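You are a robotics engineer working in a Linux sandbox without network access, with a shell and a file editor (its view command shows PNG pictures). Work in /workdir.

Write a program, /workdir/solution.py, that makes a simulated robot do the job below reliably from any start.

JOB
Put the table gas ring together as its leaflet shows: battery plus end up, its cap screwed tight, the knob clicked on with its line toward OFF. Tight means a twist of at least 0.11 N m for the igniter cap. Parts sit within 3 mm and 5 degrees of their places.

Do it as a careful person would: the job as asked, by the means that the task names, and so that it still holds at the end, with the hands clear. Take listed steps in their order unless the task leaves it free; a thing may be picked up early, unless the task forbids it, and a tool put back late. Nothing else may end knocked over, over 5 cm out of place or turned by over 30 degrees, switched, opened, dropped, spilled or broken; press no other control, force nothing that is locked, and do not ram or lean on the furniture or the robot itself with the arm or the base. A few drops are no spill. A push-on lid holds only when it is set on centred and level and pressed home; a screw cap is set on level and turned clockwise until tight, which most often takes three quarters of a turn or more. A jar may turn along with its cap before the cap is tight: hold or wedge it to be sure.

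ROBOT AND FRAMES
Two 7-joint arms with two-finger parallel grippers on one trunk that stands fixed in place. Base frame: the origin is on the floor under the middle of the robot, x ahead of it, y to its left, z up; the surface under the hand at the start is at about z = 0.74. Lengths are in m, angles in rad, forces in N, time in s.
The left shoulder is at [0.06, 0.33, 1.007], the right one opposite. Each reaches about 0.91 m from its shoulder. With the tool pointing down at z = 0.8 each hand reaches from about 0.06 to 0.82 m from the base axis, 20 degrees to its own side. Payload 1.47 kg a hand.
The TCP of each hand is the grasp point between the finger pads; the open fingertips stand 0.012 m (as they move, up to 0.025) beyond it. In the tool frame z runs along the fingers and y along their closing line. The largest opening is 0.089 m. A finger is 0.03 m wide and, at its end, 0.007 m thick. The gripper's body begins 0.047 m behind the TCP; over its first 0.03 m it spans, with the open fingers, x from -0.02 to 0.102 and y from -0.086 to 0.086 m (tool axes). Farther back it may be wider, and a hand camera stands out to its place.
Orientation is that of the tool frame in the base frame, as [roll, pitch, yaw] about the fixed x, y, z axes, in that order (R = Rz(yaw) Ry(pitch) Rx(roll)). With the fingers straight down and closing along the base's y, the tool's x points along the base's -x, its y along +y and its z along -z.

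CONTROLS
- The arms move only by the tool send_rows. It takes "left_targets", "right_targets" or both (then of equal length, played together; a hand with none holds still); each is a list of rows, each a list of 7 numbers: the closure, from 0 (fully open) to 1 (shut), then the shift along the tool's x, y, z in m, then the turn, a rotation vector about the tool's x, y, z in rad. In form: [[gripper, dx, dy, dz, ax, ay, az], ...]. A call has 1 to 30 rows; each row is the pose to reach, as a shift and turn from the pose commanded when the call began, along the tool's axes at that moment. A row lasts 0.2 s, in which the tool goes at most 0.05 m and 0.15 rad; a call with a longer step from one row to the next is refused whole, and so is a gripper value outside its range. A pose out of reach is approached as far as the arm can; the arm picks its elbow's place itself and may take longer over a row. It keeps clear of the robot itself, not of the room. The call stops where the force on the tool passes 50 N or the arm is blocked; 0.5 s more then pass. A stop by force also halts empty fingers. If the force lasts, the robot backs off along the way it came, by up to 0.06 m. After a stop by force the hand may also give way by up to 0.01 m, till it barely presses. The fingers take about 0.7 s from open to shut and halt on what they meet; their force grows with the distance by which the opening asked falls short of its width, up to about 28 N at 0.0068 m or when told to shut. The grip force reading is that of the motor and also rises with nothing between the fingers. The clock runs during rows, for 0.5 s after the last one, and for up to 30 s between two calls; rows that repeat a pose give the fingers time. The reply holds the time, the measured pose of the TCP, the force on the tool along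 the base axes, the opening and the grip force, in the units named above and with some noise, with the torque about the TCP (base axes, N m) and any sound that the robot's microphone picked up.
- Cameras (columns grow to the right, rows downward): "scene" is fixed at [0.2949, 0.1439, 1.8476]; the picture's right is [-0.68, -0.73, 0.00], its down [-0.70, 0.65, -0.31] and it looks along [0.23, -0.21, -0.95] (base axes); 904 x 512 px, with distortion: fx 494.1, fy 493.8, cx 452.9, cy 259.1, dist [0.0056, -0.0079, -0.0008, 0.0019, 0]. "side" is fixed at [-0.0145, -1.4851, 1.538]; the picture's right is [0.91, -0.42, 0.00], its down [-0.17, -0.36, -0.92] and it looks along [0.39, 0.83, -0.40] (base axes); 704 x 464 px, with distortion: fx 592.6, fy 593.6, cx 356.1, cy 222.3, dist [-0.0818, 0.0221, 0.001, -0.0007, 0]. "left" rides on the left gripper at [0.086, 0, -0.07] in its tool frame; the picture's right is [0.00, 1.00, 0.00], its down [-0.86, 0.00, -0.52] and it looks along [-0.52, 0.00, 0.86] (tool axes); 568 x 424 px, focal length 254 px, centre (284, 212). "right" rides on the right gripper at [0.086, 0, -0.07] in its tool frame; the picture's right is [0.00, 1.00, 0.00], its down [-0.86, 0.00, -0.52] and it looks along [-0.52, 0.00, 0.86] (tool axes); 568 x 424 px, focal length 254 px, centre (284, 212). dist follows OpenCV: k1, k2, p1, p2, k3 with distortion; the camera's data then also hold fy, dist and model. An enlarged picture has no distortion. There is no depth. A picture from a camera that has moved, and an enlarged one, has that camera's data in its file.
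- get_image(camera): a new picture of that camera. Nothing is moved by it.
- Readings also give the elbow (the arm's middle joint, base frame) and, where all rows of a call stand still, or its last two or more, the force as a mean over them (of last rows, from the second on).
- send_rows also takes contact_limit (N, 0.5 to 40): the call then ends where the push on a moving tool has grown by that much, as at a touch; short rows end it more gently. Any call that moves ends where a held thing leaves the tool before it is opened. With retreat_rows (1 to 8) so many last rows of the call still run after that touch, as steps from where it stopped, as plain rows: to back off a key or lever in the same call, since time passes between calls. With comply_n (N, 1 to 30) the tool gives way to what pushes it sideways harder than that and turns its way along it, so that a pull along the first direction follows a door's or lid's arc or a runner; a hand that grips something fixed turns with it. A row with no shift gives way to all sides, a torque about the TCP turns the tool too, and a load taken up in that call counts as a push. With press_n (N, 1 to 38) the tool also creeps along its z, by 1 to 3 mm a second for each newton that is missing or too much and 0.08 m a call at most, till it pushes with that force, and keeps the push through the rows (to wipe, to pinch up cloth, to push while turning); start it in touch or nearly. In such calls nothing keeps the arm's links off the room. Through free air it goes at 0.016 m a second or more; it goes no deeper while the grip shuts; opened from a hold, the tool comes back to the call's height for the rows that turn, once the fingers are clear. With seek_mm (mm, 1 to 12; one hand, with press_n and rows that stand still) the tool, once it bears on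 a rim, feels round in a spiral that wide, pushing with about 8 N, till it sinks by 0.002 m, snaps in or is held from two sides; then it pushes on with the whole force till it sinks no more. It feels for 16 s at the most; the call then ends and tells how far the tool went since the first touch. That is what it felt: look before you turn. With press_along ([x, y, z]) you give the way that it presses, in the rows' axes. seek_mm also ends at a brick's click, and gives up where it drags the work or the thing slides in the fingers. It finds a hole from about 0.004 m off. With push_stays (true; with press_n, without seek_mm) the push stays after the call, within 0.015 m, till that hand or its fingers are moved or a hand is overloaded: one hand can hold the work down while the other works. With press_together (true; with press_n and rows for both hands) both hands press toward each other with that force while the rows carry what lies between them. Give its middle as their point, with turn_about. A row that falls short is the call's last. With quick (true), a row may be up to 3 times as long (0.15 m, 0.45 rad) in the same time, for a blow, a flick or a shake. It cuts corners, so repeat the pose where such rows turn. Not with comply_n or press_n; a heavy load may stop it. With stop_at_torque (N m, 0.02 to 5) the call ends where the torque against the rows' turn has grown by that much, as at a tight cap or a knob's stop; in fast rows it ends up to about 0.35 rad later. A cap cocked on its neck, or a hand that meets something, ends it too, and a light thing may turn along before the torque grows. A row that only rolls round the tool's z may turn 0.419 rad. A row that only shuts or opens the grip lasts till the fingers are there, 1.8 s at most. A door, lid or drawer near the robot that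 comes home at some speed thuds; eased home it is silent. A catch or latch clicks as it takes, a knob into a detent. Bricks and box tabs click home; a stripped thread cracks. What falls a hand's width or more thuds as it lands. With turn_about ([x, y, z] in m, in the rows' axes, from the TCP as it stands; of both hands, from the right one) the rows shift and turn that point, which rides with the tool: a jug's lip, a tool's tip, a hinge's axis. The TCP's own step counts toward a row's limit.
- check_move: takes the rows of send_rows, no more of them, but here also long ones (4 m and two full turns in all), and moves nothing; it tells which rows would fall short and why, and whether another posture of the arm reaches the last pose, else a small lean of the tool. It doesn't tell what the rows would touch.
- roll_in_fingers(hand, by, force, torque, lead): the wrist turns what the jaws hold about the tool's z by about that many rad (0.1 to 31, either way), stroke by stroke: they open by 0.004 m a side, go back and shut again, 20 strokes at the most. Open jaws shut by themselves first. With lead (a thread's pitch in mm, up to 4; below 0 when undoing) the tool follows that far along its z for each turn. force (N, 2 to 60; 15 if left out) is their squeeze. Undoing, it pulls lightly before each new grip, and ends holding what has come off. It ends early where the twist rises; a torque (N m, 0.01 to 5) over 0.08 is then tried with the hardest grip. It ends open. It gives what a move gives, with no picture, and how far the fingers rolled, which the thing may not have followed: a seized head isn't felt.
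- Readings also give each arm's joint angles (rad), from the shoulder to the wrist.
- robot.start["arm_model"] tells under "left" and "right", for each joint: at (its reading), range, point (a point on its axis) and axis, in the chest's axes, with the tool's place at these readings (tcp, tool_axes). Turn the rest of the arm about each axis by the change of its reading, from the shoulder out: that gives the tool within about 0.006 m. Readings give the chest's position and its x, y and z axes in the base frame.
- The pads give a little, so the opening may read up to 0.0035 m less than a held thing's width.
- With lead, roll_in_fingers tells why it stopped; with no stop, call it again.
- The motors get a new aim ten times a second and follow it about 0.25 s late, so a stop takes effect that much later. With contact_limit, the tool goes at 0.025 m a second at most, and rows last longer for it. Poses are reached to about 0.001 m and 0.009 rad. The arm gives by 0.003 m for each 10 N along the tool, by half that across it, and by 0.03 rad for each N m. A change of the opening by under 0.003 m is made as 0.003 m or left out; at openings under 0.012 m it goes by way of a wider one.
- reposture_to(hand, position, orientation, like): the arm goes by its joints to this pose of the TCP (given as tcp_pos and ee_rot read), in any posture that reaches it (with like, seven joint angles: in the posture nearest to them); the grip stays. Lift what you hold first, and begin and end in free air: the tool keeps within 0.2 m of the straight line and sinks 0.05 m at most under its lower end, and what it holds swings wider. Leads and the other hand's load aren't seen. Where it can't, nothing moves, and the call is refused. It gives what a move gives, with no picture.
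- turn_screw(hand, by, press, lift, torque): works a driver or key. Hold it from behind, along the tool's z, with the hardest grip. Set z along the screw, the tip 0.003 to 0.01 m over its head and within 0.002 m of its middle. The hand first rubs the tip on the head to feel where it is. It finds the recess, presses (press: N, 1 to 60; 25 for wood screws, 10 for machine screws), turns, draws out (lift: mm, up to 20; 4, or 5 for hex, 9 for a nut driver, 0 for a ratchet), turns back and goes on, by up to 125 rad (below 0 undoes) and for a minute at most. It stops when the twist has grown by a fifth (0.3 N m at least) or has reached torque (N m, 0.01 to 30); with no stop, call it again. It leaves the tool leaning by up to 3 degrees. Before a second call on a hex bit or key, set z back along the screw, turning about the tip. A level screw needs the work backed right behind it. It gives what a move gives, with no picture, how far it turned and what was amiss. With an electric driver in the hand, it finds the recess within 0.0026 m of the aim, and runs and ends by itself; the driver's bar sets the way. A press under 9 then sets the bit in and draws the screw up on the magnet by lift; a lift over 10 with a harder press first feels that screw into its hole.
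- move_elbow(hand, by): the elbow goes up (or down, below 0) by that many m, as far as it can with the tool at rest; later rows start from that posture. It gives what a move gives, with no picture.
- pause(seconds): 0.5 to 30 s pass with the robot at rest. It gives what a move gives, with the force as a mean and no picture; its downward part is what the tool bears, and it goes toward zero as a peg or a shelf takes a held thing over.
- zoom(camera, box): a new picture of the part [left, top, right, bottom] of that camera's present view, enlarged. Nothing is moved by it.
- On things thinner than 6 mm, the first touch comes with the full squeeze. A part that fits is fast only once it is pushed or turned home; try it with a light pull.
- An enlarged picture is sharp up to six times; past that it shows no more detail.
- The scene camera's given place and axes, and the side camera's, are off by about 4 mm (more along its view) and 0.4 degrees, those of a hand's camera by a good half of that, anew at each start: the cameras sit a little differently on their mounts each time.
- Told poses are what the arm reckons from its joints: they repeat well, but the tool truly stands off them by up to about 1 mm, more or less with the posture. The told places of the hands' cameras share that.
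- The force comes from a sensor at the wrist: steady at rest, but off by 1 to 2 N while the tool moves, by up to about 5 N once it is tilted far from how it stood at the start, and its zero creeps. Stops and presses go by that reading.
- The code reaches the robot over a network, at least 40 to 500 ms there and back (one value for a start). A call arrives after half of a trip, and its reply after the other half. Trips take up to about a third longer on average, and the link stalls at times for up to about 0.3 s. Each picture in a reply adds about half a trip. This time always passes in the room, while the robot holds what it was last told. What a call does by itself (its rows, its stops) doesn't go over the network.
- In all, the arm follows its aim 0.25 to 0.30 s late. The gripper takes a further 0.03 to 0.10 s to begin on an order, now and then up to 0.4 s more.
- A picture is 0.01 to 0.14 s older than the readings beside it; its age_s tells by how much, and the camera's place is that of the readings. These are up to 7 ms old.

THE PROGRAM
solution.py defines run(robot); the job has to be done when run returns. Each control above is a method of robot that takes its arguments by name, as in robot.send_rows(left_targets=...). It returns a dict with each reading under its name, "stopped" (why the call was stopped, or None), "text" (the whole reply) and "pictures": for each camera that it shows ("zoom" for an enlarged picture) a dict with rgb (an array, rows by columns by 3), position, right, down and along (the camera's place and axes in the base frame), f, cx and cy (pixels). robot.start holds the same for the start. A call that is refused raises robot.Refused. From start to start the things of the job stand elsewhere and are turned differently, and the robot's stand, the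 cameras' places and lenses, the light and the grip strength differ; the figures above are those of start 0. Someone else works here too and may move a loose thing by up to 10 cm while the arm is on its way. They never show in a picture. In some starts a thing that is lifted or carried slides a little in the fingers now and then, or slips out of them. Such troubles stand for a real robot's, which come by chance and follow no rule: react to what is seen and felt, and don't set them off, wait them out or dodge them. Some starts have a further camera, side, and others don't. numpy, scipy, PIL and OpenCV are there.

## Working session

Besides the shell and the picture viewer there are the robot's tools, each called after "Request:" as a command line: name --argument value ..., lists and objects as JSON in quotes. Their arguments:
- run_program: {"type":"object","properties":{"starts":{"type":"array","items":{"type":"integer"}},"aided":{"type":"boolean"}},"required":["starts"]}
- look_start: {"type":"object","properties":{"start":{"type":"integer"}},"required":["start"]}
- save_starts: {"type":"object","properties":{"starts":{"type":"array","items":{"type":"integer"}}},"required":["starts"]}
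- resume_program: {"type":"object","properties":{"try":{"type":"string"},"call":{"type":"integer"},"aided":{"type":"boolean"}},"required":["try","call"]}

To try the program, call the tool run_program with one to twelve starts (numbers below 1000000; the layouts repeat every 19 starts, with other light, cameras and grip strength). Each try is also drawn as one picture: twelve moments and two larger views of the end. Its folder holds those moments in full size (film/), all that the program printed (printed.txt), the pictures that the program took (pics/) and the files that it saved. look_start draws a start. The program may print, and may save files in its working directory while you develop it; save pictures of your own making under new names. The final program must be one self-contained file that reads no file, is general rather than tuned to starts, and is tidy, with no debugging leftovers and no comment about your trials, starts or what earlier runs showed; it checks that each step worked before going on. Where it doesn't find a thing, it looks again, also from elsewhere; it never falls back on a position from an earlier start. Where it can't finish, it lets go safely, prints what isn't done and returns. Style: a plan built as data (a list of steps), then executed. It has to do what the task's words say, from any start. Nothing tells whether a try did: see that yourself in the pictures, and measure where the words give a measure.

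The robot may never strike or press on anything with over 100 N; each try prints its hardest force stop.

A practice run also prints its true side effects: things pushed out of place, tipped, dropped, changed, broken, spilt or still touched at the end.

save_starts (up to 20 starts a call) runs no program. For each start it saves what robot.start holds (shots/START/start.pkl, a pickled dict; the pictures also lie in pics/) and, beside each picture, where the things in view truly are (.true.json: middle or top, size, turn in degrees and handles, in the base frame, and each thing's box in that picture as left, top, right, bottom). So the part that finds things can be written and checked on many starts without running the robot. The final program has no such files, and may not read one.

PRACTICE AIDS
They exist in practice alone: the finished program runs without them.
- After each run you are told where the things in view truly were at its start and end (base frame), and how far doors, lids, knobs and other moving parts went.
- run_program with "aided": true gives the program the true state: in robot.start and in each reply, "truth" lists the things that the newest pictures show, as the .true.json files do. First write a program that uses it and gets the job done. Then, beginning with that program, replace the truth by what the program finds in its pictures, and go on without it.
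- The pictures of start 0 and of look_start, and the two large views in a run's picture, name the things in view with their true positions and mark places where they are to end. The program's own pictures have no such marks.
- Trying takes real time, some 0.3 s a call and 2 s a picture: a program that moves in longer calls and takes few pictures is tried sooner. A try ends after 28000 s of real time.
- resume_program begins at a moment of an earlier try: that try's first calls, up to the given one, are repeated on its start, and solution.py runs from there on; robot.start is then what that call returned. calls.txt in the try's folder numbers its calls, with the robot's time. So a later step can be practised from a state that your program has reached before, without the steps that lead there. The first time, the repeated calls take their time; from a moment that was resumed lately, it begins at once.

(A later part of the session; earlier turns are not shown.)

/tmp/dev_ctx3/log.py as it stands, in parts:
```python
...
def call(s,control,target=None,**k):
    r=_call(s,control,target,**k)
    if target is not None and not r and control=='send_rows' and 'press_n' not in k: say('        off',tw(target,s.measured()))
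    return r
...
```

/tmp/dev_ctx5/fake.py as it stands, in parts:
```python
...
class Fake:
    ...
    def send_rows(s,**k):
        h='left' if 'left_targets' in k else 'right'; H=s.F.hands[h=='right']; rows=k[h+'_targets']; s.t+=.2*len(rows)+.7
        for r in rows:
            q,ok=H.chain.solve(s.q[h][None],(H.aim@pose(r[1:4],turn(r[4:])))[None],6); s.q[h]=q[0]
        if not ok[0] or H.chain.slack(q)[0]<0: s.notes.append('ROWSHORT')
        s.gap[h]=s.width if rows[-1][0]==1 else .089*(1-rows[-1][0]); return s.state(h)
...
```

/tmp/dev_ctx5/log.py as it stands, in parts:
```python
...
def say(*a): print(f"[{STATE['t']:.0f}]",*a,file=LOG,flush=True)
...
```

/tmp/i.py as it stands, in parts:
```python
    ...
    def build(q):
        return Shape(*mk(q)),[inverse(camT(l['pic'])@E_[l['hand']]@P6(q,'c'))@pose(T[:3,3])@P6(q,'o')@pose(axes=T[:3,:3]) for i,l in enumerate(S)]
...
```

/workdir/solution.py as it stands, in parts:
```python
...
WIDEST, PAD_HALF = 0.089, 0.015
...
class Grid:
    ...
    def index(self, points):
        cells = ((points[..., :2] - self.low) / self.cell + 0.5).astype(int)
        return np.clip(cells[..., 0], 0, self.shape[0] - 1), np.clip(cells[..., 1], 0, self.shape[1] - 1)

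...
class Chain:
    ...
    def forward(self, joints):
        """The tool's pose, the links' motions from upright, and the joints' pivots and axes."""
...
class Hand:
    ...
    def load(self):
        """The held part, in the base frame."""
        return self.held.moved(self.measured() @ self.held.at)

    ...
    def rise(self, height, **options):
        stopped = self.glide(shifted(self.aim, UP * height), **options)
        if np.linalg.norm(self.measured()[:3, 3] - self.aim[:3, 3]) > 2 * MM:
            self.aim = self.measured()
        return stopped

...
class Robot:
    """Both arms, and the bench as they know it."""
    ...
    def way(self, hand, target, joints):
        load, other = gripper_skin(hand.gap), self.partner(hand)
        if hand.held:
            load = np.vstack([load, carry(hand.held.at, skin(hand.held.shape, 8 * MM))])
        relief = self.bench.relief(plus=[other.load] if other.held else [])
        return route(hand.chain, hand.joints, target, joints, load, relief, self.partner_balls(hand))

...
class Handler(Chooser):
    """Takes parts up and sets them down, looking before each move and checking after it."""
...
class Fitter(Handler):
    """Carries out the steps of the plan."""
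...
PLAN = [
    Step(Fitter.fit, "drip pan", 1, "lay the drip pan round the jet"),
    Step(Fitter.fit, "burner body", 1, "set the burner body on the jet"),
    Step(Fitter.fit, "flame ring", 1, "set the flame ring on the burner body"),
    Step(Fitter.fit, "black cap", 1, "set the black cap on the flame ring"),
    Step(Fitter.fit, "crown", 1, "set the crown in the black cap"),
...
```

Request:
run_program --starts '[39,41,43,44,45,46,47]' --aided true

```text
start 39: the program ran to its end; ended at 646 s after 411 calls; force stops 0; side effects: none; picture: runs/019_start39/film.png
truly, at the start (base frame, m): drip pan middle [0.663, 0.332, 0.748], turned -81.0 degrees; burner body middle [0.427, -0.284, 0.758], turned 80.0 degrees; brass flame ring middle [0.461, -0.187, 0.747], turned -7.0 degrees; black burner cap middle [0.395, -0.08, 0.747], turned -66.0 degrees; small brass crown middle [0.448, -0.354, 0.751], turned -129.0 degrees; wind shield ring middle [0.479, 0.364, 0.76], turned -11.0 degrees; pot support middle [0.687, -0.181, 0.789], turned -11.0 degrees; pot support middle [0.676, -0.232, 0.789], turned -11.0 degrees; pot support middle [0.666, -0.283, 0.789], turned -11.0 degrees; pot support middle [0.656, -0.334, 0.789], turned -11.0 degrees; battery middle [0.436, 0.21, 0.765], turned 66.0 degrees; igniter cap middle [0.406, 0.159, 0.755], turned 163.0 degrees; gas knob middle [0.547, -0.217, 0.754], turned 144.0 degrees; table gas ring middle [0.591, 0.06, 0.784], turned -90.0 degrees; wooden cell stand middle [0.415, 0.01, 0.75], turned -90.0 degrees; soap pump middle [0.655, -0.48, 0.824], turned -90.0 degrees
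truly, at the end (base frame, m): drip pan middle [0.58, 0.09, 0.804], turned -125.0 degrees; burner body middle [0.58, 0.091, 0.819], turned 35.0 degrees; brass flame ring middle [0.58, 0.09, 0.838], turned -5.0 degrees; black burner cap middle [0.58, 0.091, 0.847], turned -84.0 degrees; small brass crown middle [0.58, 0.091, 0.856], turned -11.0 degrees; wind shield ring middle [0.58, 0.09, 0.819], turned -86.0 degrees; pot support middle [0.528, 0.039, 0.835], turned -135.0 degrees; pot support middle [0.631, 0.142, 0.835], turned 45.0 degrees; pot support middle [0.631, 0.039, 0.835], turned -45.0 degrees; pot support middle [0.528, 0.142, 0.835], turned 135.0 degrees; battery middle [0.632, -0.043, 0.821], turned 23.0 degrees; igniter cap middle [0.632, -0.044, 0.834], turned 120.0 degrees; gas knob middle [0.528, -0.044, 0.812], turned -90.0 degrees; pump head middle [0.436, -0.485, 0.751], turned -90.0 degrees; pump head middle [0.436, -0.57, 0.751], turned -90.0 degrees; soap pump middle [0.655, -0.48, 0.824], turned -90.0 degrees
the gas ring is put together

start 41: the program ran to its end; ended at 961 s after 497 calls; force stops 0; side effects: none; picture: runs/019_start41/film.png
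truly, at the start (base frame, m): drip pan middle [0.646, 0.299, 0.748], turned 90.0 degrees; burner body middle [0.531, -0.232, 0.758], turned 67.0 degrees; brass flame ring middle [0.534, -0.374, 0.747], turned 69.0 degrees; black burner cap middle [0.419, -0.31, 0.747], turned 52.0 degrees; small brass crown middle [0.403, -0.199, 0.751], turned 164.0 degrees; wind shield ring middle [0.452, 0.306, 0.76], turned -160.0 degrees; pot support middle [0.685, -0.154, 0.789], turned -2.0 degrees; pot support middle [0.683, -0.206, 0.789], turned -2.0 degrees; pot support middle [0.681, -0.258, 0.789], turned -2.0 degrees; pot support middle [0.68, -0.31, 0.789], turned -2.0 degrees; battery middle [0.388, -0.046, 0.765], turned -56.0 degrees; igniter cap middle [0.431, 0.175, 0.755], turned -169.0 degrees; gas knob middle [0.577, -0.132, 0.754], turned -55.0 degrees; wooden cell stand middle [0.415, 0.01, 0.75], turned -90.0 degrees; table gas ring middle [0.591, 0.06, 0.784], turned -90.0 degrees; pump head middle [0.436, -0.485, 0.751], turned -90.0 degrees
truly, at the end (base frame, m): drip pan middle [0.58, 0.089, 0.804], turned -180.0 degrees; burner body middle [0.58, 0.09, 0.819], turned 50.0 degrees; brass flame ring middle [0.58, 0.09, 0.838], turned 71.0 degrees; black burner cap middle [0.58, 0.09, 0.847], turned 1.0 degrees; small brass crown middle [0.58, 0.09, 0.856], turned -138.0 degrees; wind shield ring middle [0.58, 0.089, 0.819], turned -174.0 degrees; pot support middle [0.632, 0.141, 0.835], turned 45.0 degrees; pot support middle [0.529, 0.038, 0.835], turned -135.0 degrees; pot support middle [0.529, 0.142, 0.835], turned 135.0 degrees; pot support middle [0.632, 0.039, 0.835], turned -45.0 degrees; battery middle [0.631, -0.044, 0.821], turned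 20.0 degrees; igniter cap middle [0.632, -0.044, 0.835], turned -45.0 degrees; gas knob middle [0.528, -0.044, 0.812], turned -90.0 degrees; pump head middle [0.436, -0.485, 0.751], turned -90.0 degrees; pump head middle [0.436, -0.57, 0.751], turned -90.0 degrees; soap pump middle [0.655, -0.48, 0.824], turned -90.0 degrees
lay the drip pan round the jet: the drip pan slipped out of the fingers
set the igniter cap on: the igniter cap slipped out of the fingers
the gas ring is put together

start 43: the program ran to its end; ended at 624 s after 389 calls; force stops 0; side effects: none; picture: runs/019_start43/film.png
truly, at the start (base frame, m): drip pan middle [0.656, 0.412, 0.748], turned -89.0 degrees; burner body middle [0.524, -0.266, 0.758], turned 138.0 degrees; brass flame ring middle [0.365, -0.285, 0.747], turned -140.0 degrees; black burner cap middle [0.401, -0.038, 0.747], turned 107.0 degrees; small brass crown middle [0.362, 0.139, 0.751], turned -150.0 degrees; wind shield ring middle [0.444, 0.409, 0.76], turned 158.0 degrees; pot support middle [0.637, -0.129, 0.789], turned 18.0 degrees; pot support middle [0.653, -0.178, 0.789], turned 18.0 degrees; pot support middle [0.669, -0.228, 0.789], turned 18.0 degrees; pot support middle [0.685, -0.277, 0.789], turned 18.0 degrees; battery middle [0.481, -0.162, 0.765], turned 141.0 degrees; igniter cap middle [0.426, 0.231, 0.755], turned -19.0 degrees; gas knob middle [0.389, -0.161, 0.754], turned -5.0 degrees; soap pump middle [0.655, -0.43, 0.824], turned -90.0 degrees; pump head middle [0.436, -0.435, 0.751], turned -90.0 degrees; screw collar middle [0.535, -0.435, 0.749], turned -90.0 degrees
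truly, at the end (base frame, m): drip pan middle [0.579, 0.139, 0.804], turned -107.0 degrees; burner body middle [0.58, 0.14, 0.819], turned -162.0 degrees; brass flame ring middle [0.58, 0.14, 0.838], turned -62.0 degrees; black burner cap middle [0.58, 0.14, 0.847], turned 57.0 degrees; small brass crown middle [0.58, 0.14, 0.856], turned 179.0 degrees; wind shield ring middle [0.581, 0.139, 0.819], turned 113.0 degrees; pot support middle [0.529, 0.192, 0.835], turned 135.0 degrees; pot support middle [0.528, 0.088, 0.835], turned -135.0 degrees; pot support middle [0.631, 0.088, 0.835], turned -45.0 degrees; pot support middle [0.631, 0.191, 0.835], turned 45.0 degrees; battery middle [0.631, 0.006, 0.821], turned 169.0 degrees; igniter cap middle [0.632, 0.006, 0.834], turned 135.0 degrees; gas knob middle [0.528, 0.006, 0.812], turned -90.0 degrees; pump head middle [0.436, -0.435, 0.751], turned -90.0 degrees; pump head middle [0.436, -0.52, 0.751], turned -90.0 degrees; soap pump middle [0.655, -0.43, 0.824], turned -90.0 degrees
the gas ring is put together

start 44: the program ran to its end; ended at 804 s after 401 calls; force stops 0; side effects: none; picture: runs/019_start44/film.png
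truly, at the start (base frame, m): drip pan middle [0.702, 0.418, 0.748], turned -134.0 degrees; burner body middle [0.497, -0.125, 0.758], turned -88.0 degrees; brass flame ring middle [0.46, -0.291, 0.747], turned -120.0 degrees; black burner cap middle [0.355, 0.206, 0.747], turned -40.0 degrees; small brass crown middle [0.744, -0.262, 0.751], turned 133.0 degrees; wind shield ring middle [0.4, 0.478, 0.76], turned -136.0 degrees; pot support middle [0.587, -0.121, 0.789], turned 3.0 degrees; pot support middle [0.59, -0.173, 0.789], turned 3.0 degrees; pot support middle [0.593, -0.225, 0.789], turned 3.0 degrees; pot support middle [0.595, -0.277, 0.789], turned 3.0 degrees; battery middle [0.476, 0.287, 0.765], turned -134.0 degrees; igniter cap middle [0.381, -0.089, 0.755], turned 126.0 degrees; gas knob middle [0.331, -0.325, 0.754], turned 162.0 degrees; wooden drying block middle [0.596, -0.199, 0.754], turned -87.0 degrees; table gas ring middle [0.541, 0.11, 0.784], turned -90.0 degrees; soap pump middle [0.605, -0.43, 0.824], turned -90.0 degrees
truly, at the end (base frame, m): drip pan middle [0.53, 0.14, 0.804], turned -131.0 degrees; burner body middle [0.53, 0.14, 0.819], turned -45.0 degrees; brass flame ring middle [0.53, 0.14, 0.838], turned -148.0 degrees; black burner cap middle [0.53, 0.141, 0.847], turned -68.0 degrees; small brass crown middle [0.53, 0.14, 0.856], turned -152.0 degrees; wind shield ring middle [0.529, 0.14, 0.819], turned 146.0 degrees; pot support middle [0.581, 0.192, 0.835], turned 45.0 degrees; pot support middle [0.479, 0.192, 0.835], turned 135.0 degrees; pot support middle [0.478, 0.089, 0.835], turned -135.0 degrees; pot support middle [0.581, 0.088, 0.835], turned -45.0 degrees; battery middle [0.582, 0.006, 0.821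], turned -135.0 degrees; igniter cap middle [0.582, 0.006, 0.835], turned 126.0 degrees; gas knob middle [0.478, 0.006, 0.812], turned -90.0 degrees; pump head middle [0.386, -0.435, 0.751], turned -90.0 degrees; pump head middle [0.386, -0.52, 0.751], turned -90.0 degrees; soap pump middle [0.605, -0.43, 0.824], turned -90.0 degrees
the gas ring is put together

start 45: the program ran to its end; ended at 816 s after 449 calls; force stops 0; side effects: none; picture: runs/019_start45/film.png
truly, at the start (base frame, m): drip pan middle [0.626, 0.293, 0.748], turned -97.0 degrees; burner body middle [0.542, -0.213, 0.758], turned -87.0 degrees; brass flame ring middle [0.782, -0.359, 0.747], turned 157.0 degrees; black burner cap middle [0.373, -0.124, 0.747], turned 33.0 degrees; small brass crown middle [0.494, -0.432, 0.751], turned -35.0 degrees; wind shield ring middle [0.397, 0.243, 0.76], turned 77.0 degrees; pot support middle [0.652, -0.226, 0.789], turned -5.0 degrees; pot support middle [0.648, -0.278, 0.789], turned -5.0 degrees; pot support middle [0.643, -0.33, 0.789], turned -5.0 degrees; pot support middle [0.638, -0.381, 0.789], turned -5.0 degrees; battery middle [0.454, -0.175, 0.765], turned 147.0 degrees; igniter cap middle [0.403, -0.2, 0.755], turned 98.0 degrees; gas knob middle [0.38, -0.408, 0.754], turned 97.0 degrees; table gas ring middle [0.591, 0.01, 0.784], turned -90.0 degrees; wooden cell stand middle [0.415, -0.04, 0.75], turned -90.0 degrees; wooden drying block middle [0.651, -0.304, 0.754], turned -95.0 degrees
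truly, at the end (base frame, m): drip pan middle [0.579, 0.04, 0.804], turned -131.0 degrees; burner body middle [0.58, 0.04, 0.819], turned -108.0 degrees; brass flame ring middle [0.58, 0.04, 0.838], turned -143.0 degrees; black burner cap middle [0.58, 0.04, 0.847], turned 49.0 degrees; small brass crown middle [0.58, 0.041, 0.856], turned -36.0 degrees; wind shield ring middle [0.58, 0.041, 0.819], turned -11.0 degrees; pot support middle [0.529, 0.092, 0.835], turned 135.0 degrees; pot support middle [0.632, 0.091, 0.835], turned 45.0 degrees; pot support middle [0.528, -0.011, 0.835], turned -135.0 degrees; pot support middle [0.632, -0.011, 0.835], turned -45.0 degrees; battery middle [0.632, -0.093, 0.821], turned -171.0 degrees; igniter cap middle [0.632, -0.094, 0.835], turned -143.0 degrees; gas knob middle [0.528, -0.094, 0.812], turned -90.0 degrees; pump head middle [0.436, -0.535, 0.751], turned -90.0 degrees; pump head middle [0.436, -0.62, 0.751], turned -90.0 degrees; soap pump middle [0.655, -0.53, 0.824], turned -90.0 degrees
lay the drip pan round the jet: the drip pan slipped out of the fingers
the gas ring is put together

start 46: the program ran to its end; ended at 763 s after 400 calls; force stops 0; side effects: none; picture: runs/019_start46/film.png
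truly, at the start (base frame, m): drip pan middle [0.633, 0.365, 0.748], turned -162.0 degrees; burner body middle [0.481, -0.091, 0.758], turned -92.0 degrees; brass flame ring middle [0.562, -0.234, 0.747], turned -18.0 degrees; black burner cap middle [0.394, 0.152, 0.747], turned -12.0 degrees; small brass crown middle [0.567, -0.151, 0.751], turned -89.0 degrees; wind shield ring middle [0.438, 0.405, 0.76], turned -100.0 degrees; pot support middle [0.673, -0.088, 0.789], turned 2.0 degrees; pot support middle [0.675, -0.14, 0.789], turned 2.0 degrees; pot support middle [0.677, -0.192, 0.789], turned 2.0 degrees; pot support middle [0.679, -0.244, 0.789], turned 2.0 degrees; battery middle [0.446, -0.183, 0.765], turned 107.0 degrees; igniter cap middle [0.4, -0.051, 0.755], turned 148.0 degrees; gas knob middle [0.499, -0.338, 0.754], turned 170.0 degrees; table gas ring middle [0.591, 0.11, 0.784], turned -90.0 degrees; wooden cell stand middle [0.415, 0.06, 0.75], turned -90.0 degrees; wooden drying block middle [0.681, -0.165, 0.754], turned -88.0 degrees
truly, at the end (base frame, m): drip pan middle [0.579, 0.14, 0.804], turned 167.0 degrees; burner body middle [0.58, 0.14, 0.819], turned -74.0 degrees; brass flame ring middle [0.581, 0.14, 0.838], turned 28.0 degrees; black burner cap middle [0.581, 0.14, 0.847], turned 33.0 degrees; small brass crown middle [0.58, 0.141, 0.856], turned -105.0 degrees; wind shield ring middle [0.58, 0.139, 0.819], turned -160.0 degrees; pot support middle [0.631, 0.089, 0.835], turned -45.0 degrees; pot support middle [0.528, 0.192, 0.835], turned 135.0 degrees; pot support middle [0.631, 0.192, 0.835], turned 45.0 degrees; pot support middle [0.528, 0.089, 0.835], turned -135.0 degrees; battery middle [0.633, 0.006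, 0.821], turned 136.0 degrees; igniter cap middle [0.632, 0.006, 0.835], turned 136.0 degrees; gas knob middle [0.528, 0.006, 0.812], turned -90.0 degrees; pump head middle [0.436, -0.435, 0.751], turned -90.0 degrees; pump head middle [0.436, -0.52, 0.751], turned -90.0 degrees; soap pump middle [0.655, -0.43, 0.824], turned -90.0 degrees
the gas ring is put together

start 47: the program ran to its end; ended at 792 s after 452 calls; force stops 0; side effects: none; picture: runs/019_start47/film.png
truly, at the start (base frame, m): drip pan middle [0.599, 0.275, 0.748], turned -137.0 degrees; burner body middle [0.515, -0.186, 0.758], turned -53.0 degrees; brass flame ring middle [0.409, -0.454, 0.747], turned -162.0 degrees; black burner cap middle [0.486, -0.312, 0.747], turned 157.0 degrees; small brass crown middle [0.57, -0.368, 0.751], turned 15.0 degrees; wind shield ring middle [0.407, 0.324, 0.76], turned 94.0 degrees; pot support middle [0.687, -0.231, 0.789], turned -13.0 degrees; pot support middle [0.675, -0.281, 0.789], turned -13.0 degrees; pot support middle [0.663, -0.332, 0.789], turned -13.0 degrees; pot support middle [0.652, -0.383, 0.789], turned -13.0 degrees; battery middle [0.403, -0.104, 0.765], turned 3.0 degrees; igniter cap middle [0.416, 0.163, 0.755], turned 168.0 degrees; gas knob middle [0.389, -0.17, 0.754], turned 131.0 degrees; wooden cell stand middle [0.415, -0.04, 0.75], turned -90.0 degrees; table gas ring middle [0.591, 0.01, 0.784], turned -90.0 degrees; pump head middle [0.436, -0.535, 0.751], turned -90.0 degrees
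truly, at the end (base frame, m): drip pan middle [0.58, 0.04, 0.804], turned 177.0 degrees; burner body middle [0.58, 0.041, 0.819], turned -23.0 degrees; brass flame ring middle [0.581, 0.041, 0.838], turned -43.0 degrees; black burner cap middle [0.581, 0.041, 0.847], turned -156.0 degrees; small brass crown middle [0.581, 0.04, 0.856], turned 47.0 degrees; wind shield ring middle [0.581, 0.04, 0.819], turned 109.0 degrees; pot support middle [0.631, 0.092, 0.835], turned 45.0 degrees; pot support middle [0.529, 0.092, 0.835], turned 135.0 degrees; pot support middle [0.529, -0.012, 0.835], turned -135.0 degrees; pot support middle [0.632, -0.011, 0.835], turned -45.0 degrees; battery middle [0.632, -0.094, 0.821], turned -58.0 degrees; igniter cap middle [0.632, -0.094, 0.835], turned 127.0 degrees; gas knob middle [0.528, -0.094, 0.812], turned -91.0 degrees; pump head middle [0.436, -0.535, 0.751], turned -90.0 degrees; pump head middle [0.436, -0.62, 0.751], turned -90.0 degrees; soap pump middle [0.655, -0.53, 0.824], turned -90.0 degrees
set the black cap on the flame ring: the black cap slipped out of the fingers
the gas ring is put together
```

```bash
cd /workdir; for s in 41 45 47; do echo "== $s"; grep -n -B9 -A3 "TROUBLE" runs/019_start$s/log.txt | cut -c1-190 | grep -v "see[0-9]"; grep "STOCK" runs/019_start$s/log.txt | tail -n +2| cut -c1-330; done
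```

```text
== 41
21-[66]   #28 repo l [698.7 236.2 869.5] F [-0.1 -0.2  0.1] g 88.7  
22-[67]   #29 send l [698.6 236.3 869.3] F [ 0.2 -0.1 -0.1] g 17.7  
25-[69]   #31 send l [696.8 236.8 868.4] F [ 0.3 -0.1 -0.1] g 17.7  
26-[74]   #32 send l [696.6 236.4 770. ] F [ 0.2 -0.4  0. ] g 17.7 {'contact_limit': 5.0} 
27-[75]   #33 send l [696.8 236.5 770.3] F [ 0.2 -0.2  0. ] g 4.7  
28-[76]   #34 send l [697.3 236.7 795.2] F [ 0.3 -0.2 -1.6] g 4.7  
29-[78]   #35 send l [696.8 236.5 869. ] F [ 0.2 -0.4 -0.1] g 0.0  stopped in row 5 (left hand): the held thing left the tool
30:[78] TROUBLE the drip pan slipped out of the fingers
31-[80]   #36 send l [696.8 236.6 868.8] F [ 0.2 -0.4 -0.3] g 9.9  
32-[81]   #37 send l [696.9 237.1 918.9] F [ 0.4 -0.2 -0.5] g 9.9  
33-[84]   #38 repo l [ 535.1  214.3 1043.6] F [ 0.  -0.4 -0.3] g 9.9  
--
487-[646]   #359 repo r [429.8 179.7 860.4] F [-0.1 -0.8 -0.5] g 17.7  
488-[647]   #360 send r [429.6 179.8 860.5] F [-0.1 -0.7 -0.4] g 44.3  
490-[648]   #362 send r [430.3 179.1 860.5] F [ 0.  -1.  -0.5] g 44.3  
491-[653]   #363 send r [430.3 178.9 773.6] F [-0.1 -0.9 -0.4] g 44.3 {'contact_limit': 5.0} 
492-[654]   #364 send r [430.1 178.7 773.4] F [-0.4 -1.  -0.4] g 30.7  
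493-[656]   #365 send r [430.6 178.7 798.5] F [-0.5 -0.9 -0.6] g 30.7  
494-[657]   #366 send r [430.5 178.7 860. ] F [-0.2 -0.9 -0.7] g 30.7  
495-[660]   #367 repo r [438.6  38.4 839.5] F [-0.4 -1.4 -0.6] g 0.0  stopped (right hand): the held thing left the tool
496:[660] TROUBLE the igniter cap slipped out of the fingers
497-[661]   #368 send r [437.9  39.2 839.3] F [-0.3 -1.  -0.7] g 9.9  
498-[663]   #369 send r [437.7  39.6 888.9] F [-0.4 -1.1 -0.7] g 9.9  
499-[666]   #370 repo r [ 340.7 -449.3 1129.5] F [-0.1 -0.9 -0.6] g 9.9  
[127] STOCK missing [] 49 s fitted 0 black c [420, -309, 746] 1.00; crown [404, -199, 749] 1.00; knob [578, -132, 754] 1.00; flame r [535, -374, 747] 1.00; burner  [531, -232, 759] 1.00; battery [389, -45, 766] 1.00; igniter [431, 176, 752] -0.00; wind sh [452, 309, 757] 1.00; block [686, -232, 753] 1.00; pot sup [685, -154, 787
[721] STOCK missing [] 24 s fitted 11 knob [577, -132, 751] 1.00; block [686, -234, 752] 1.00; igniter [361, 44, 754] 0.00; cell st [414, 8, 748] 1.00
== 45
20-[59]   #27 repo l [ 211.5   -4.2 1149.3] F [-0.1  0.6  0.1] g 88.9  
21-[62]   #28 repo l [599.4 215.3 869.5] F [ 0.5  0.1 -0.9] g 88.9  
22-[64]   #29 send l [599.4 215.3 869.4] F [ 0.6  0.1 -0.8] g 17.6  
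24-[65]   #31 send l [599.8 216.7 869.5] F [ 0.5  0.6 -0.8] g 17.6  
25-[70]   #32 send l [599.4 216.9 770.6] F [ 0.5  0.3 -0.5] g 17.6 {'contact_limit': 5.0} 
26-[71]   #33 send l [599.9 216.7 770.9] F [ 0.7  0.8 -0.7] g 4.3  
27-[72]   #34 send l [599.8 216.7 795.3] F [ 0.4  0.6 -2. ] g 4.3  
28-[74]   #35 send l [599.8 216.6 868.9] F [ 0.4  0.8 -0.8] g 0.0  stopped in row 5 (left hand): the held thing left the tool
29:[74] TROUBLE the drip pan slipped out of the fingers
30-[75]   #36 send l [599.9 216.4 869. ] F [ 0.6  0.9 -0.7] g 10.1  
31-[77]   #37 send l [599.6 216.9 918.9] F [ 0.3  0.6 -0.6] g 10.1  
32-[79]   #38 repo l [ 603.6  241.3 1043.7] F [-0.1  0.5 -0.1] g 10.1  
[121] STOCK missing [] 45 s fitted 0 knob [379, -407, 753] 1.00; flame r [780, -359, 749] 1.00; black c [374, -125, 750] 1.00; igniter [403, -200, 754] -0.01; burner  [542, -213, 760] 1.00; crown [495, -431, 749] 1.00; battery [454, -176, 767] 1.00; wind sh [397, 243, 757] 1.00; block [649, -305, 754] 1.00; pot sup [637, -381, 7
== 47
139-[166]   #104 send r [ 486.4 -311.7  869.2] F [ 0.2 -0.2 -0.1] g 71.3  
143-[167]   #106 send r [ 485.4 -311.9  869.3] F [ 0.3 -0.3 -0.3] g 71.3  
144-[172]   #107 send r [ 484.8 -312.2  768. ] F [ 0.5 -0.2  0.1] g 71.3 {'contact_limit': 5.0} 
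145-[174]   #108 send r [ 484.9 -312.2  768.3] F [ 0.5 -0.4  0. ] g 56.3  
146-[175]   #109 send r [ 484.5 -312.6  792.6] F [ 0.4  0.  -1.6] g 56.3  
147-[177]   #110 send r [ 485.3 -311.7  840.6] F [0.2 0.1 0.1] g 0.0  stopped in row 4 (right hand): the held thing left the tool
148:[177] TROUBLE the black cap slipped out of the fingers
149-[178]   #111 send r [ 485.2 -311.9  840.7] F [ 0.3  0.  -0.3] g 8.1  
150-[180]   #112 send r [ 485.  -311.2  890.8] F [0.1 0.  0.2] g 8.1  
151-[182]   #113 repo r [ 340.  -450.2 1130.1] F [ 0.1 -0.4 -0.1] g 8.1  
[221] STOCK missing [] 27 s fitted 3 igniter [416, 164, 755] 0.02; knob [388, -169, 753] 1.00; crown [570, -368, 750] 1.00; battery [402, -104, 765] 1.00; wind sh [407, 324, 762] 1.00; block [674, -308, 752] 1.00; pot sup [686, -230, 787] 1.00; pot sup [651, -382, 787] 1.00; pot sup [674, -281, 787] 1.00; pot sup [663, -332, 787
```

```bash
cd /workdir && for s in 39 41 43 44 45 46 47; do echo "== $s: $(grep -E 'LEG|lacking' runs/019_start$s/log.txt | awk '/LEG/{printf " %s:", substr($3,1,4)} /lacking/{printf "%s,", $3}')"; done; grep -h "roll " runs/019_start*/log.txt | cut -c1-260 | head -8; grep -c "snap" runs/019_start*/log.txt
```

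```text
== 39:  drip:0.3, burn:-0.8, flam:-0.2, blac:-0.8, crow:-0.8, wind:-0.5, pot:-1.2, pot:-1.1, pot:-0.7, pot:-0.6, batt:0.1, igni:7.9,-1.2, knob:-0.3,
== 41:  drip: drip:-0.2, burn:0.4, flam:0.7, blac:-0.2, crow:0.3, wind:0.3, pot:-0.5, pot:-0.5, pot:-0.1, pot:-0.4, batt:-0.4, igni: igni:-1.2, knob:0.5,
== 43:  drip:-0.8, burn:-0.3, flam:0.0, blac:-0.5, crow:-0.3, wind:0.1, pot:0.1, pot:-0.9, pot:-0.3, pot:-0.4, batt:0.3, igni:-0.9, knob:0.7,
== 44:  drip:0.0, burn:0.2, flam:0.8, blac:-0.1, crow:-0.4, wind:-0.2, pot:-0.3, pot:-0.5, pot:-0.5, pot:-0.2, batt:0.3, igni:0.2, knob:0.5,
== 45:  drip: drip:-0.4, burn:0.3, flam:0.5, blac:-0.0, crow:0.2, wind:-0.4, pot:-1.0, pot:-0.6, pot:-0.6, pot:-0.2, batt:0.7, igni:-0.5, knob:0.7,
== 46:  drip:-1.0, burn:-0.2, flam:0.3, blac:-0.3, crow:-0.1, wind:0.3, pot:-0.6, pot:-1.0, pot:-0.5, pot:-0.2, batt:1.0, igni:0.2, igni:-0.6, knob:0.3,
== 47:  drip:-0.9, burn:0.1, flam:0.4, blac: blac:-0.4, crow:0.5, wind:0.7, pot:-0.3, pot:0.1, pot:-0.5, pot:-0.8, batt:-0.4, igni:-0.1, igni:-0.3, knob:0.2,
[555]   #355 roll l [631.7 -43.3 851.4] F [ 0.2 -0.1  0.5] g 46.0 {'by': 16, 'force': 20, 'torque': 0.18, 'lead': 1.6} the twist at the wrist rose to the torque asked for
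[867]   #444 roll r [631.6 -43.8 850.1] F [ 0.  -0.5 -0.7] g 45.9 {'by': 16, 'force': 20, 'torque': 0.18, 'lead': 1.6} the twist at the wrist rose to the torque asked for
[550]   #342 roll l [632.3   5.9 851.1] F [-0.6 -0.2  0.1] g 46.2 {'by': 16, 'force': 20, 'torque': 0.18, 'lead': 1.6} the twist at the wrist rose to the torque asked for
[701]   #350 roll l [582.    6.  851.4] F [ 0.1 -0.3  0.1] g 44.7 {'by': 16, 'force': 20, 'torque': 0.18, 'lead': 1.6} the twist at the wrist rose to the torque asked for
[718]   #397 roll r [632.  -93.3 851.3] F [-0.6  0.5  0.3] g 46.1 {'by': 16, 'force': 20, 'torque': 0.18, 'lead': 1.6} the twist at the wrist rose to the torque asked for
[663]   #344 roll l [631.9   7.6 852.4] F [ 0.1 -0.3 -0.2] g 46.0 {'by': 16, 'force': 20, 'torque': 0.18, 'lead': 1.6} the twist at the wrist rose to the torque asked for
[696]   #397 roll r [631.9 -93.8 852. ] F [-0.3 -1.2 -0.4] g 46.1 {'by': 16, 'force': 20, 'torque': 0.18, 'lead': 1.6} the twist at the wrist rose to the torque asked for
runs/019_start39/log.txt:1
runs/019_start41/log.txt:1
runs/019_start43/log.txt:1
runs/019_start44/log.txt:1
runs/019_start45/log.txt:1
runs/019_start46/log.txt:1
runs/019_start47/log.txt:1
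```

```bash
cd /workdir && cat dev/build.py && cat > dev/drop.py <<'EOF'

# ======== dev: lets parts go on purpose, to exercise the recovery
_fit=Fitter.fit; _pick=Handler.pick; _follow=Robot.follow; _postw=Handler.post_watcher
DROP={'todo':None,'now':None}
def let_fall(hand):
    DROP['now']=None; say('DROP',hand.held.name,(hand.load.middle*1000).round())
    g=hand.gap; row=lambda c:{hand.side+'_targets':[[c,0,0,0,0,0,0]]}
    hand.robot.send_rows(**row(max(0,1-(g+.006)/WIDEST))); hand.call('send_rows',**row(1.0))
def pick(s,hand,part,grip,take):
    if DROP['todo'] is None:
        DROP['rng']=rng=np.random.default_rng(int(abs(s.robot.start['left_tcp_pos'][0]*1e4+s.robot.start['right_tcp_pos'][1]*1e6)))
        DROP['todo']={n:[int(rng.integers(4)) if n=='pot support' else 0,rng.choice(PHASES)] for n in DROPPED}; say('DROPS',DROP['todo'])
    t=DROP['todo'].get(part.name); DROP['now']=None
    if t:
        t[0]-=1
        if t[0]==-1: DROP['now']=t[1]
    if DROP['now']=='lift': take2=take._replace(rise=max(.03,take.rise*DROP['rng'].uniform(.7,1)))
    _pick(s,hand,part,grip,take)
    if DROP['now']=='lift': hand.rise(take2.rise-take.rise); let_fall(hand)
def follow(s,hand,way):
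    if hand.held and DROP['now']=='way' and way:
        qs=np.array([hand.joints]+[q for _,q in way]); d=np.r_[0,np.cumsum(np.linalg.norm(np.diff(hand.chain.forward(qs)[0][:,:3,3],axis=0),axis=1))]
        u=DROP['rng'].uniform(.05,1)*d[-1]; k=np.searchsorted(d,u)-1; q=qs[k]+(qs[k+1]-qs[k])*(u-d[k])/(d[k+1]-d[k])
        _follow(s,hand,way[:k]+[(hand.chain.forward(q[None])[0][0],q)]); let_fall(hand)
    _follow(s,hand,way)
Handler.pick=pick; Robot.follow=follow
PLAN[:]=[s for s in PLAN if s.part in ONLY]
if 'drip pan' not in ONLY or 'pot support' not in ONLY: pass
EOF
cat > dev/build.py <<'EOF'
import sys,glob
src=''.join(open(f).read() for f in sorted(glob.glob('/workdir/dev/[0-9][0-9]_*.py')))
if len(sys.argv)>1: src+=open('/workdir/dev/log.py').read()
if len(sys.argv)>2:  # build.py log ONLY DROPPED PHASES  (comma lists of name fragments; ONLY may be "all")
    N=['drip pan','burner body','flame ring','black cap','crown','wind shield','pot support','battery','igniter cap','knob','gas ring']
    f=lambda a:[n for n in N if a=='all' or any(x in n for x in a.split(','))]
    src+=f"\nONLY={f(sys.argv[2])}; DROPPED={f(sys.argv[3])}; PHASES={sys.argv[4].split(',')}\n"+open('/workdir/dev/drop.py').read()
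open('/workdir/solution.py','w').write(src)
EOF
sed -i '$ d' dev/drop.py; python3 dev/build.py log supp,batt,igni,knob supp,batt,igni,knob lift,lift,way && python3 -c "import solution; print(len(solution.PLAN))"; cat > tmp/sum.sh <<'EOF'
#!/bin/bash
for d in "$@"; do echo "== $d"; grep -E "DROP |TROUBLE|STOCK|LEG|REFUSED" runs/$d/log.txt | awk '/STOCK/{print substr($0,1,index($0,"fitted")+9); next} {print substr($0,1,130)}' ; done
EOF
chmod +x tmp/sum.sh
```

```text
import sys,glob
fs=sorted(glob.glob('/workdir/dev/[0-9][0-9]_*.py'))+['/workdir/dev/'+a+'.py' for a in sys.argv[1:]]
open('/workdir/solution.py','w').write(''.join(open(f).read() for f in fs))
9
```

Request:
run_program --starts '[48,50,51,53]' --aided true

```text
start 48: the program ran to its end; ended at 1426 s after 670 calls; force stops 0; side effects: none; picture: runs/020_start48/film.png
truly, at the start (base frame, m): drip pan middle [0.588, 0.351, 0.748], turned -95.0 degrees; burner body middle [0.52, -0.14, 0.758], turned -91.0 degrees; brass flame ring middle [0.51, -0.251, 0.747], turned 138.0 degrees; black burner cap middle [0.403, -0.173, 0.747], turned -41.0 degrees; small brass crown middle [0.541, -0.383, 0.751], turned -32.0 degrees; wind shield ring middle [0.397, 0.297, 0.76], turned -56.0 degrees; pot support middle [0.619, -0.128, 0.789], turned 7.0 degrees; pot support middle [0.625, -0.18, 0.789], turned 7.0 degrees; pot support middle [0.632, -0.231, 0.789], turned 7.0 degrees; pot support middle [0.639, -0.283, 0.789], turned 7.0 degrees; battery middle [0.325, 0.163, 0.765], turned -75.0 degrees; igniter cap middle [0.343, 0.102, 0.755], turned -146.0 degrees; gas knob middle [0.419, -0.268, 0.754], turned 1.0 degrees; soap pump middle [0.605, -0.48, 0.824], turned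 -90.0 degrees; wooden cell stand middle [0.365, 0.01, 0.75], turned -90.0 degrees; table gas ring middle [0.541, 0.06, 0.784], turned -90.0 degrees
truly, at the end (base frame, m): drip pan middle [0.588, 0.351, 0.748], turned -95.0 degrees; burner body middle [0.52, -0.14, 0.758], turned -91.0 degrees; brass flame ring middle [0.51, -0.251, 0.747], turned 138.0 degrees; black burner cap middle [0.403, -0.173, 0.747], turned -41.0 degrees; small brass crown middle [0.541, -0.383, 0.751], turned -32.0 degrees; wind shield ring middle [0.397, 0.297, 0.76], turned -56.0 degrees; pot support middle [0.581, 0.141, 0.835], turned 45.0 degrees; pot support middle [0.479, 0.038, 0.835], turned -135.0 degrees; pot support middle [0.581, 0.039, 0.835], turned -45.0 degrees; pot support middle [0.479, 0.142, 0.835], turned 135.0 degrees; battery middle [0.582, -0.044, 0.821], turned 50.0 degrees; igniter cap middle [0.582, -0.044, 0.834], turned -150.0 degrees; gas knob middle [0.366, 0.109, 0.754], turned -73.0 degrees; pump head middle [0.386, -0.485, 0.751], turned -90.0 degrees; soap pump middle [0.605, -0.48, 0.824], turned -90.0 degrees; pump head middle [0.386, -0.57, 0.751], turned -90.0 degrees
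stand pot support 3 in a socket, arm inward: the pot support slipped out of the fingers
put the battery in, plus end up: the battery slipped out of the fingers
put the battery in, plus end up: no hand can take the battery to its place
put the battery in, plus end up: no hand can take the battery to its place
set the igniter cap on: the igniter cap slipped out of the fingers
set the igniter cap on: the fingers missed the igniter cap
set the knob on its shaft, line toward OFF: the knob slipped out of the fingers
set the knob on its shaft, line toward OFF: the fingers met something on their way to the knob
set the knob on its shaft, line toward OFF: the knob met something over its seat
setting a part aside: there is no place for the knob
set the knob on its shaft, line toward OFF: no hand can take the knob to its place
set the knob on its shaft, line toward OFF: the knob met something over its seat
not done: set the knob on its shaft, line toward OFF; click the knob on

start 50: the program ran to its end; ended at 698 s after 367 calls; force stops 0; side effects: none; picture: runs/020_start50/film.png
truly, at the start (base frame, m): drip pan middle [0.564, 0.379, 0.748], turned 108.0 degrees; burner body middle [0.473, -0.11, 0.758], turned -97.0 degrees; brass flame ring middle [0.367, -0.122, 0.747], turned -138.0 degrees; black burner cap middle [0.702, -0.2, 0.747], turned -50.0 degrees; small brass crown middle [0.389, -0.321, 0.751], turned -123.0 degrees; wind shield ring middle [0.356, 0.417, 0.76], turned 125.0 degrees; pot support middle [0.576, -0.075, 0.789], turned 5.0 degrees; pot support middle [0.581, -0.126, 0.789], turned 5.0 degrees; pot support middle [0.586, -0.178, 0.789], turned 5.0 degrees; pot support middle [0.591, -0.23, 0.789], turned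 5.0 degrees; battery middle [0.314, 0.063, 0.765], turned 72.0 degrees; igniter cap middle [0.347, -0.038, 0.755], turned 21.0 degrees; gas knob middle [0.417, -0.239, 0.754], turned 30.0 degrees; wooden drying block middle [0.589, -0.152, 0.754], turned -85.0 degrees; table gas ring middle [0.541, 0.11, 0.784], turned -90.0 degrees; soap pump middle [0.605, -0.43, 0.824], turned -90.0 degrees
truly, at the end (base frame, m): drip pan middle [0.564, 0.379, 0.748], turned 108.0 degrees; burner body middle [0.473, -0.11, 0.758], turned -97.0 degrees; brass flame ring middle [0.367, -0.122, 0.747], turned -138.0 degrees; black burner cap middle [0.702, -0.2, 0.747], turned -50.0 degrees; small brass crown middle [0.389, -0.321, 0.751], turned -123.0 degrees; wind shield ring middle [0.356, 0.417, 0.76], turned 125.0 degrees; pot support middle [0.478, 0.192, 0.835], turned 135.0 degrees; pot support middle [0.581, 0.192, 0.835], turned 45.0 degrees; pot support middle [0.479, 0.088, 0.835], turned -135.0 degrees; pot support middle [0.581, 0.089, 0.835], turned -45.0 degrees; battery middle [0.581, 0.007, 0.821], turned 3.0 degrees; igniter cap middle [0.328, 0.05, 0.755], turned -7.0 degrees; gas knob middle [0.417, -0.239, 0.754], turned 30.0 degrees; pump head middle [0.386, -0.435, 0.751], turned -90.0 degrees; pump head middle [0.386, -0.52, 0.751], turned -90.0 degrees; soap pump middle [0.605, -0.43, 0.824], turned -90.0 degrees
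stand pot support 4 in a socket, arm inward: the pot support slipped out of the fingers
put the battery in, plus end up: the battery slipped out of the fingers
set the igniter cap on: the igniter cap slipped out of the fingers
set the igniter cap on: no hand can take the igniter cap to its place
set the igniter cap on: no hand can take the igniter cap to its place
set the igniter cap on: no hand can take the igniter cap to its place
set the igniter cap on: no hand can take the igniter cap to its place
not done: set the igniter cap on; screw the igniter cap tight; set the knob on its shaft, line toward OFF; click the knob on

start 51: the program ran to its end; ended at 692 s after 352 calls; force stops 0; side effects: igniter cell on the floor; picture: runs/020_start51/film.png
truly, at the start (base frame, m): drip pan middle [0.586, 0.394, 0.748], turned -94.0 degrees; burner body middle [0.323, -0.04, 0.758], turned -88.0 degrees; brass flame ring middle [0.401, -0.321, 0.747], turned -175.0 degrees; black burner cap middle [0.502, -0.339, 0.747], turned -23.0 degrees; small brass crown middle [0.602, -0.326, 0.751], turned 119.0 degrees; wind shield ring middle [0.403, 0.375, 0.76], turned -162.0 degrees; pot support middle [0.555, -0.09, 0.789], turned 0.0 degrees; pot support middle [0.555, -0.142, 0.789], turned 0.0 degrees; pot support middle [0.555, -0.194, 0.789], turned 0.0 degrees; pot support middle [0.555, -0.246, 0.789], turned 0.0 degrees; battery middle [0.264, 0.045, 0.765], turned -149.0 degrees; igniter cap middle [0.274, 0.313, 0.755], turned -180.0 degrees; gas knob middle [0.392, -0.131, 0.754], turned -124.0 degrees; soap pump middle [0.555, -0.43, 0.824], turned -90.0 degrees; table gas ring middle [0.491, 0.11, 0.784], turned -90.0 degrees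; soap pump middle [0.555, -0.49, 0.824], turned -90.0 degrees
truly, at the end (base frame, m): drip pan middle [0.586, 0.394, 0.748], turned -94.0 degrees; burner body middle [0.323, -0.04, 0.758], turned -88.0 degrees; brass flame ring middle [0.401, -0.321, 0.747], turned -175.0 degrees; black burner cap middle [0.502, -0.339, 0.747], turned -23.0 degrees; small brass crown middle [0.602, -0.326, 0.751], turned 119.0 degrees; wind shield ring middle [0.403, 0.375, 0.76], turned -162.0 degrees; pot support middle [0.428, 0.089, 0.835], turned -135.0 degrees; pot support middle [0.531, 0.192, 0.835], turned 45.0 degrees; pot support middle [0.532, 0.089, 0.835], turned -45.0 degrees; pot support middle [0.428, 0.191, 0.835], turned 135.0 degrees; battery middle [0.353, -0.058, 0.007], turned 94.0 degrees; igniter cap middle [0.274, 0.313, 0.755], turned -180.0 degrees; gas knob middle [0.392, -0.131, 0.754], turned -124.0 degrees; soap pump middle [0.555, -0.43, 0.824], turned -90.0 degrees; soap pump middle [0.555, -0.49, 0.824], turned -90.0 degrees; pump head middle [0.336, -0.435, 0.751], turned -90.0 degrees
stand pot support 3 in a socket, arm inward: the pot support slipped out of the fingers
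stand pot support 4 in a socket, arm inward: the pot support is not in sight
put the battery in, plus end up: the battery slipped out of the fingers
put the battery in, plus end up: the battery is not in sight
put the battery in, plus end up: the battery is not in sight
put the battery in, plus end up: the battery is not in sight
put the battery in, plus end up: the battery is not in sight
not done: put the battery in, plus end up; set the igniter cap on; screw the igniter cap tight; set the knob on its shaft, line toward OFF; click the knob on

start 53: the program ran to its end; ended at 644 s after 308 calls; force stops 0; side effects: none; picture: runs/020_start53/film.png
truly, at the start (base frame, m): drip pan middle [0.516, 0.326, 0.748], turned 86.0 degrees; burner body middle [0.293, -0.318, 0.758], turned -158.0 degrees; brass flame ring middle [0.348, -0.212, 0.747], turned -26.0 degrees; black burner cap middle [0.679, -0.221, 0.747], turned -127.0 degrees; small brass crown middle [0.457, -0.425, 0.751], turned -102.0 degrees; wind shield ring middle [0.318, 0.343, 0.76], turned -154.0 degrees; pot support middle [0.559, -0.138, 0.789], turned 1.0 degrees; pot support middle [0.56, -0.19, 0.789], turned 1.0 degrees; pot support middle [0.561, -0.242, 0.789], turned 1.0 degrees; pot support middle [0.562, -0.294, 0.789], turned 1.0 degrees; battery middle [0.291, 0.214, 0.765], turned 119.0 degrees; igniter cap middle [0.303, -0.116, 0.755], turned 2.0 degrees; gas knob middle [0.448, -0.33, 0.754], turned -37.0 degrees; table gas ring middle [0.491, 0.06, 0.784], turned -90.0 degrees; soap pump middle [0.555, -0.48, 0.824], turned -90.0 degrees; wooden cell stand middle [0.315, 0.01, 0.75], turned -90.0 degrees
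truly, at the end (base frame, m): drip pan middle [0.516, 0.326, 0.748], turned 86.0 degrees; burner body middle [0.293, -0.318, 0.758], turned -158.0 degrees; brass flame ring middle [0.348, -0.212, 0.747], turned -26.0 degrees; black burner cap middle [0.679, -0.221, 0.747], turned -127.0 degrees; small brass crown middle [0.457, -0.425, 0.751], turned -102.0 degrees; wind shield ring middle [0.318, 0.343, 0.76], turned -154.0 degrees; pot support middle [0.428, 0.039, 0.835], turned -135.0 degrees; pot support middle [0.532, 0.039, 0.835], turned -45.0 degrees; pot support middle [0.428, 0.141, 0.835], turned 135.0 degrees; pot support middle [0.532, 0.141, 0.835], turned 45.0 degrees; battery middle [0.303, 0.251, 0.747], turned 178.0 degrees; igniter cap middle [0.303, -0.116, 0.755], turned 2.0 degrees; gas knob middle [0.448, -0.33, 0.754], turned -37.0 degrees; soap pump middle [0.555, -0.48, 0.824], turned -90.0 degrees; soap pump middle [0.555, -0.54, 0.824], turned -90.0 degrees; pump head middle [0.336, -0.485, 0.751], turned -90.0 degrees
stand pot support 1 in a socket, arm inward: the pot support slipped out of the fingers
put the battery in, plus end up: the battery slipped out of the fingers
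put the battery in, plus end up: no hand can take the battery to its place
put the battery in, plus end up: no hand can take the battery to its place
put the battery in, plus end up: no hand can take the battery to its place
put the battery in, plus end up: no hand can take the battery to its place
not done: put the battery in, plus end up; set the igniter cap on; screw the igniter cap tight; set the knob on its shaft, line toward OFF; click the knob on
```

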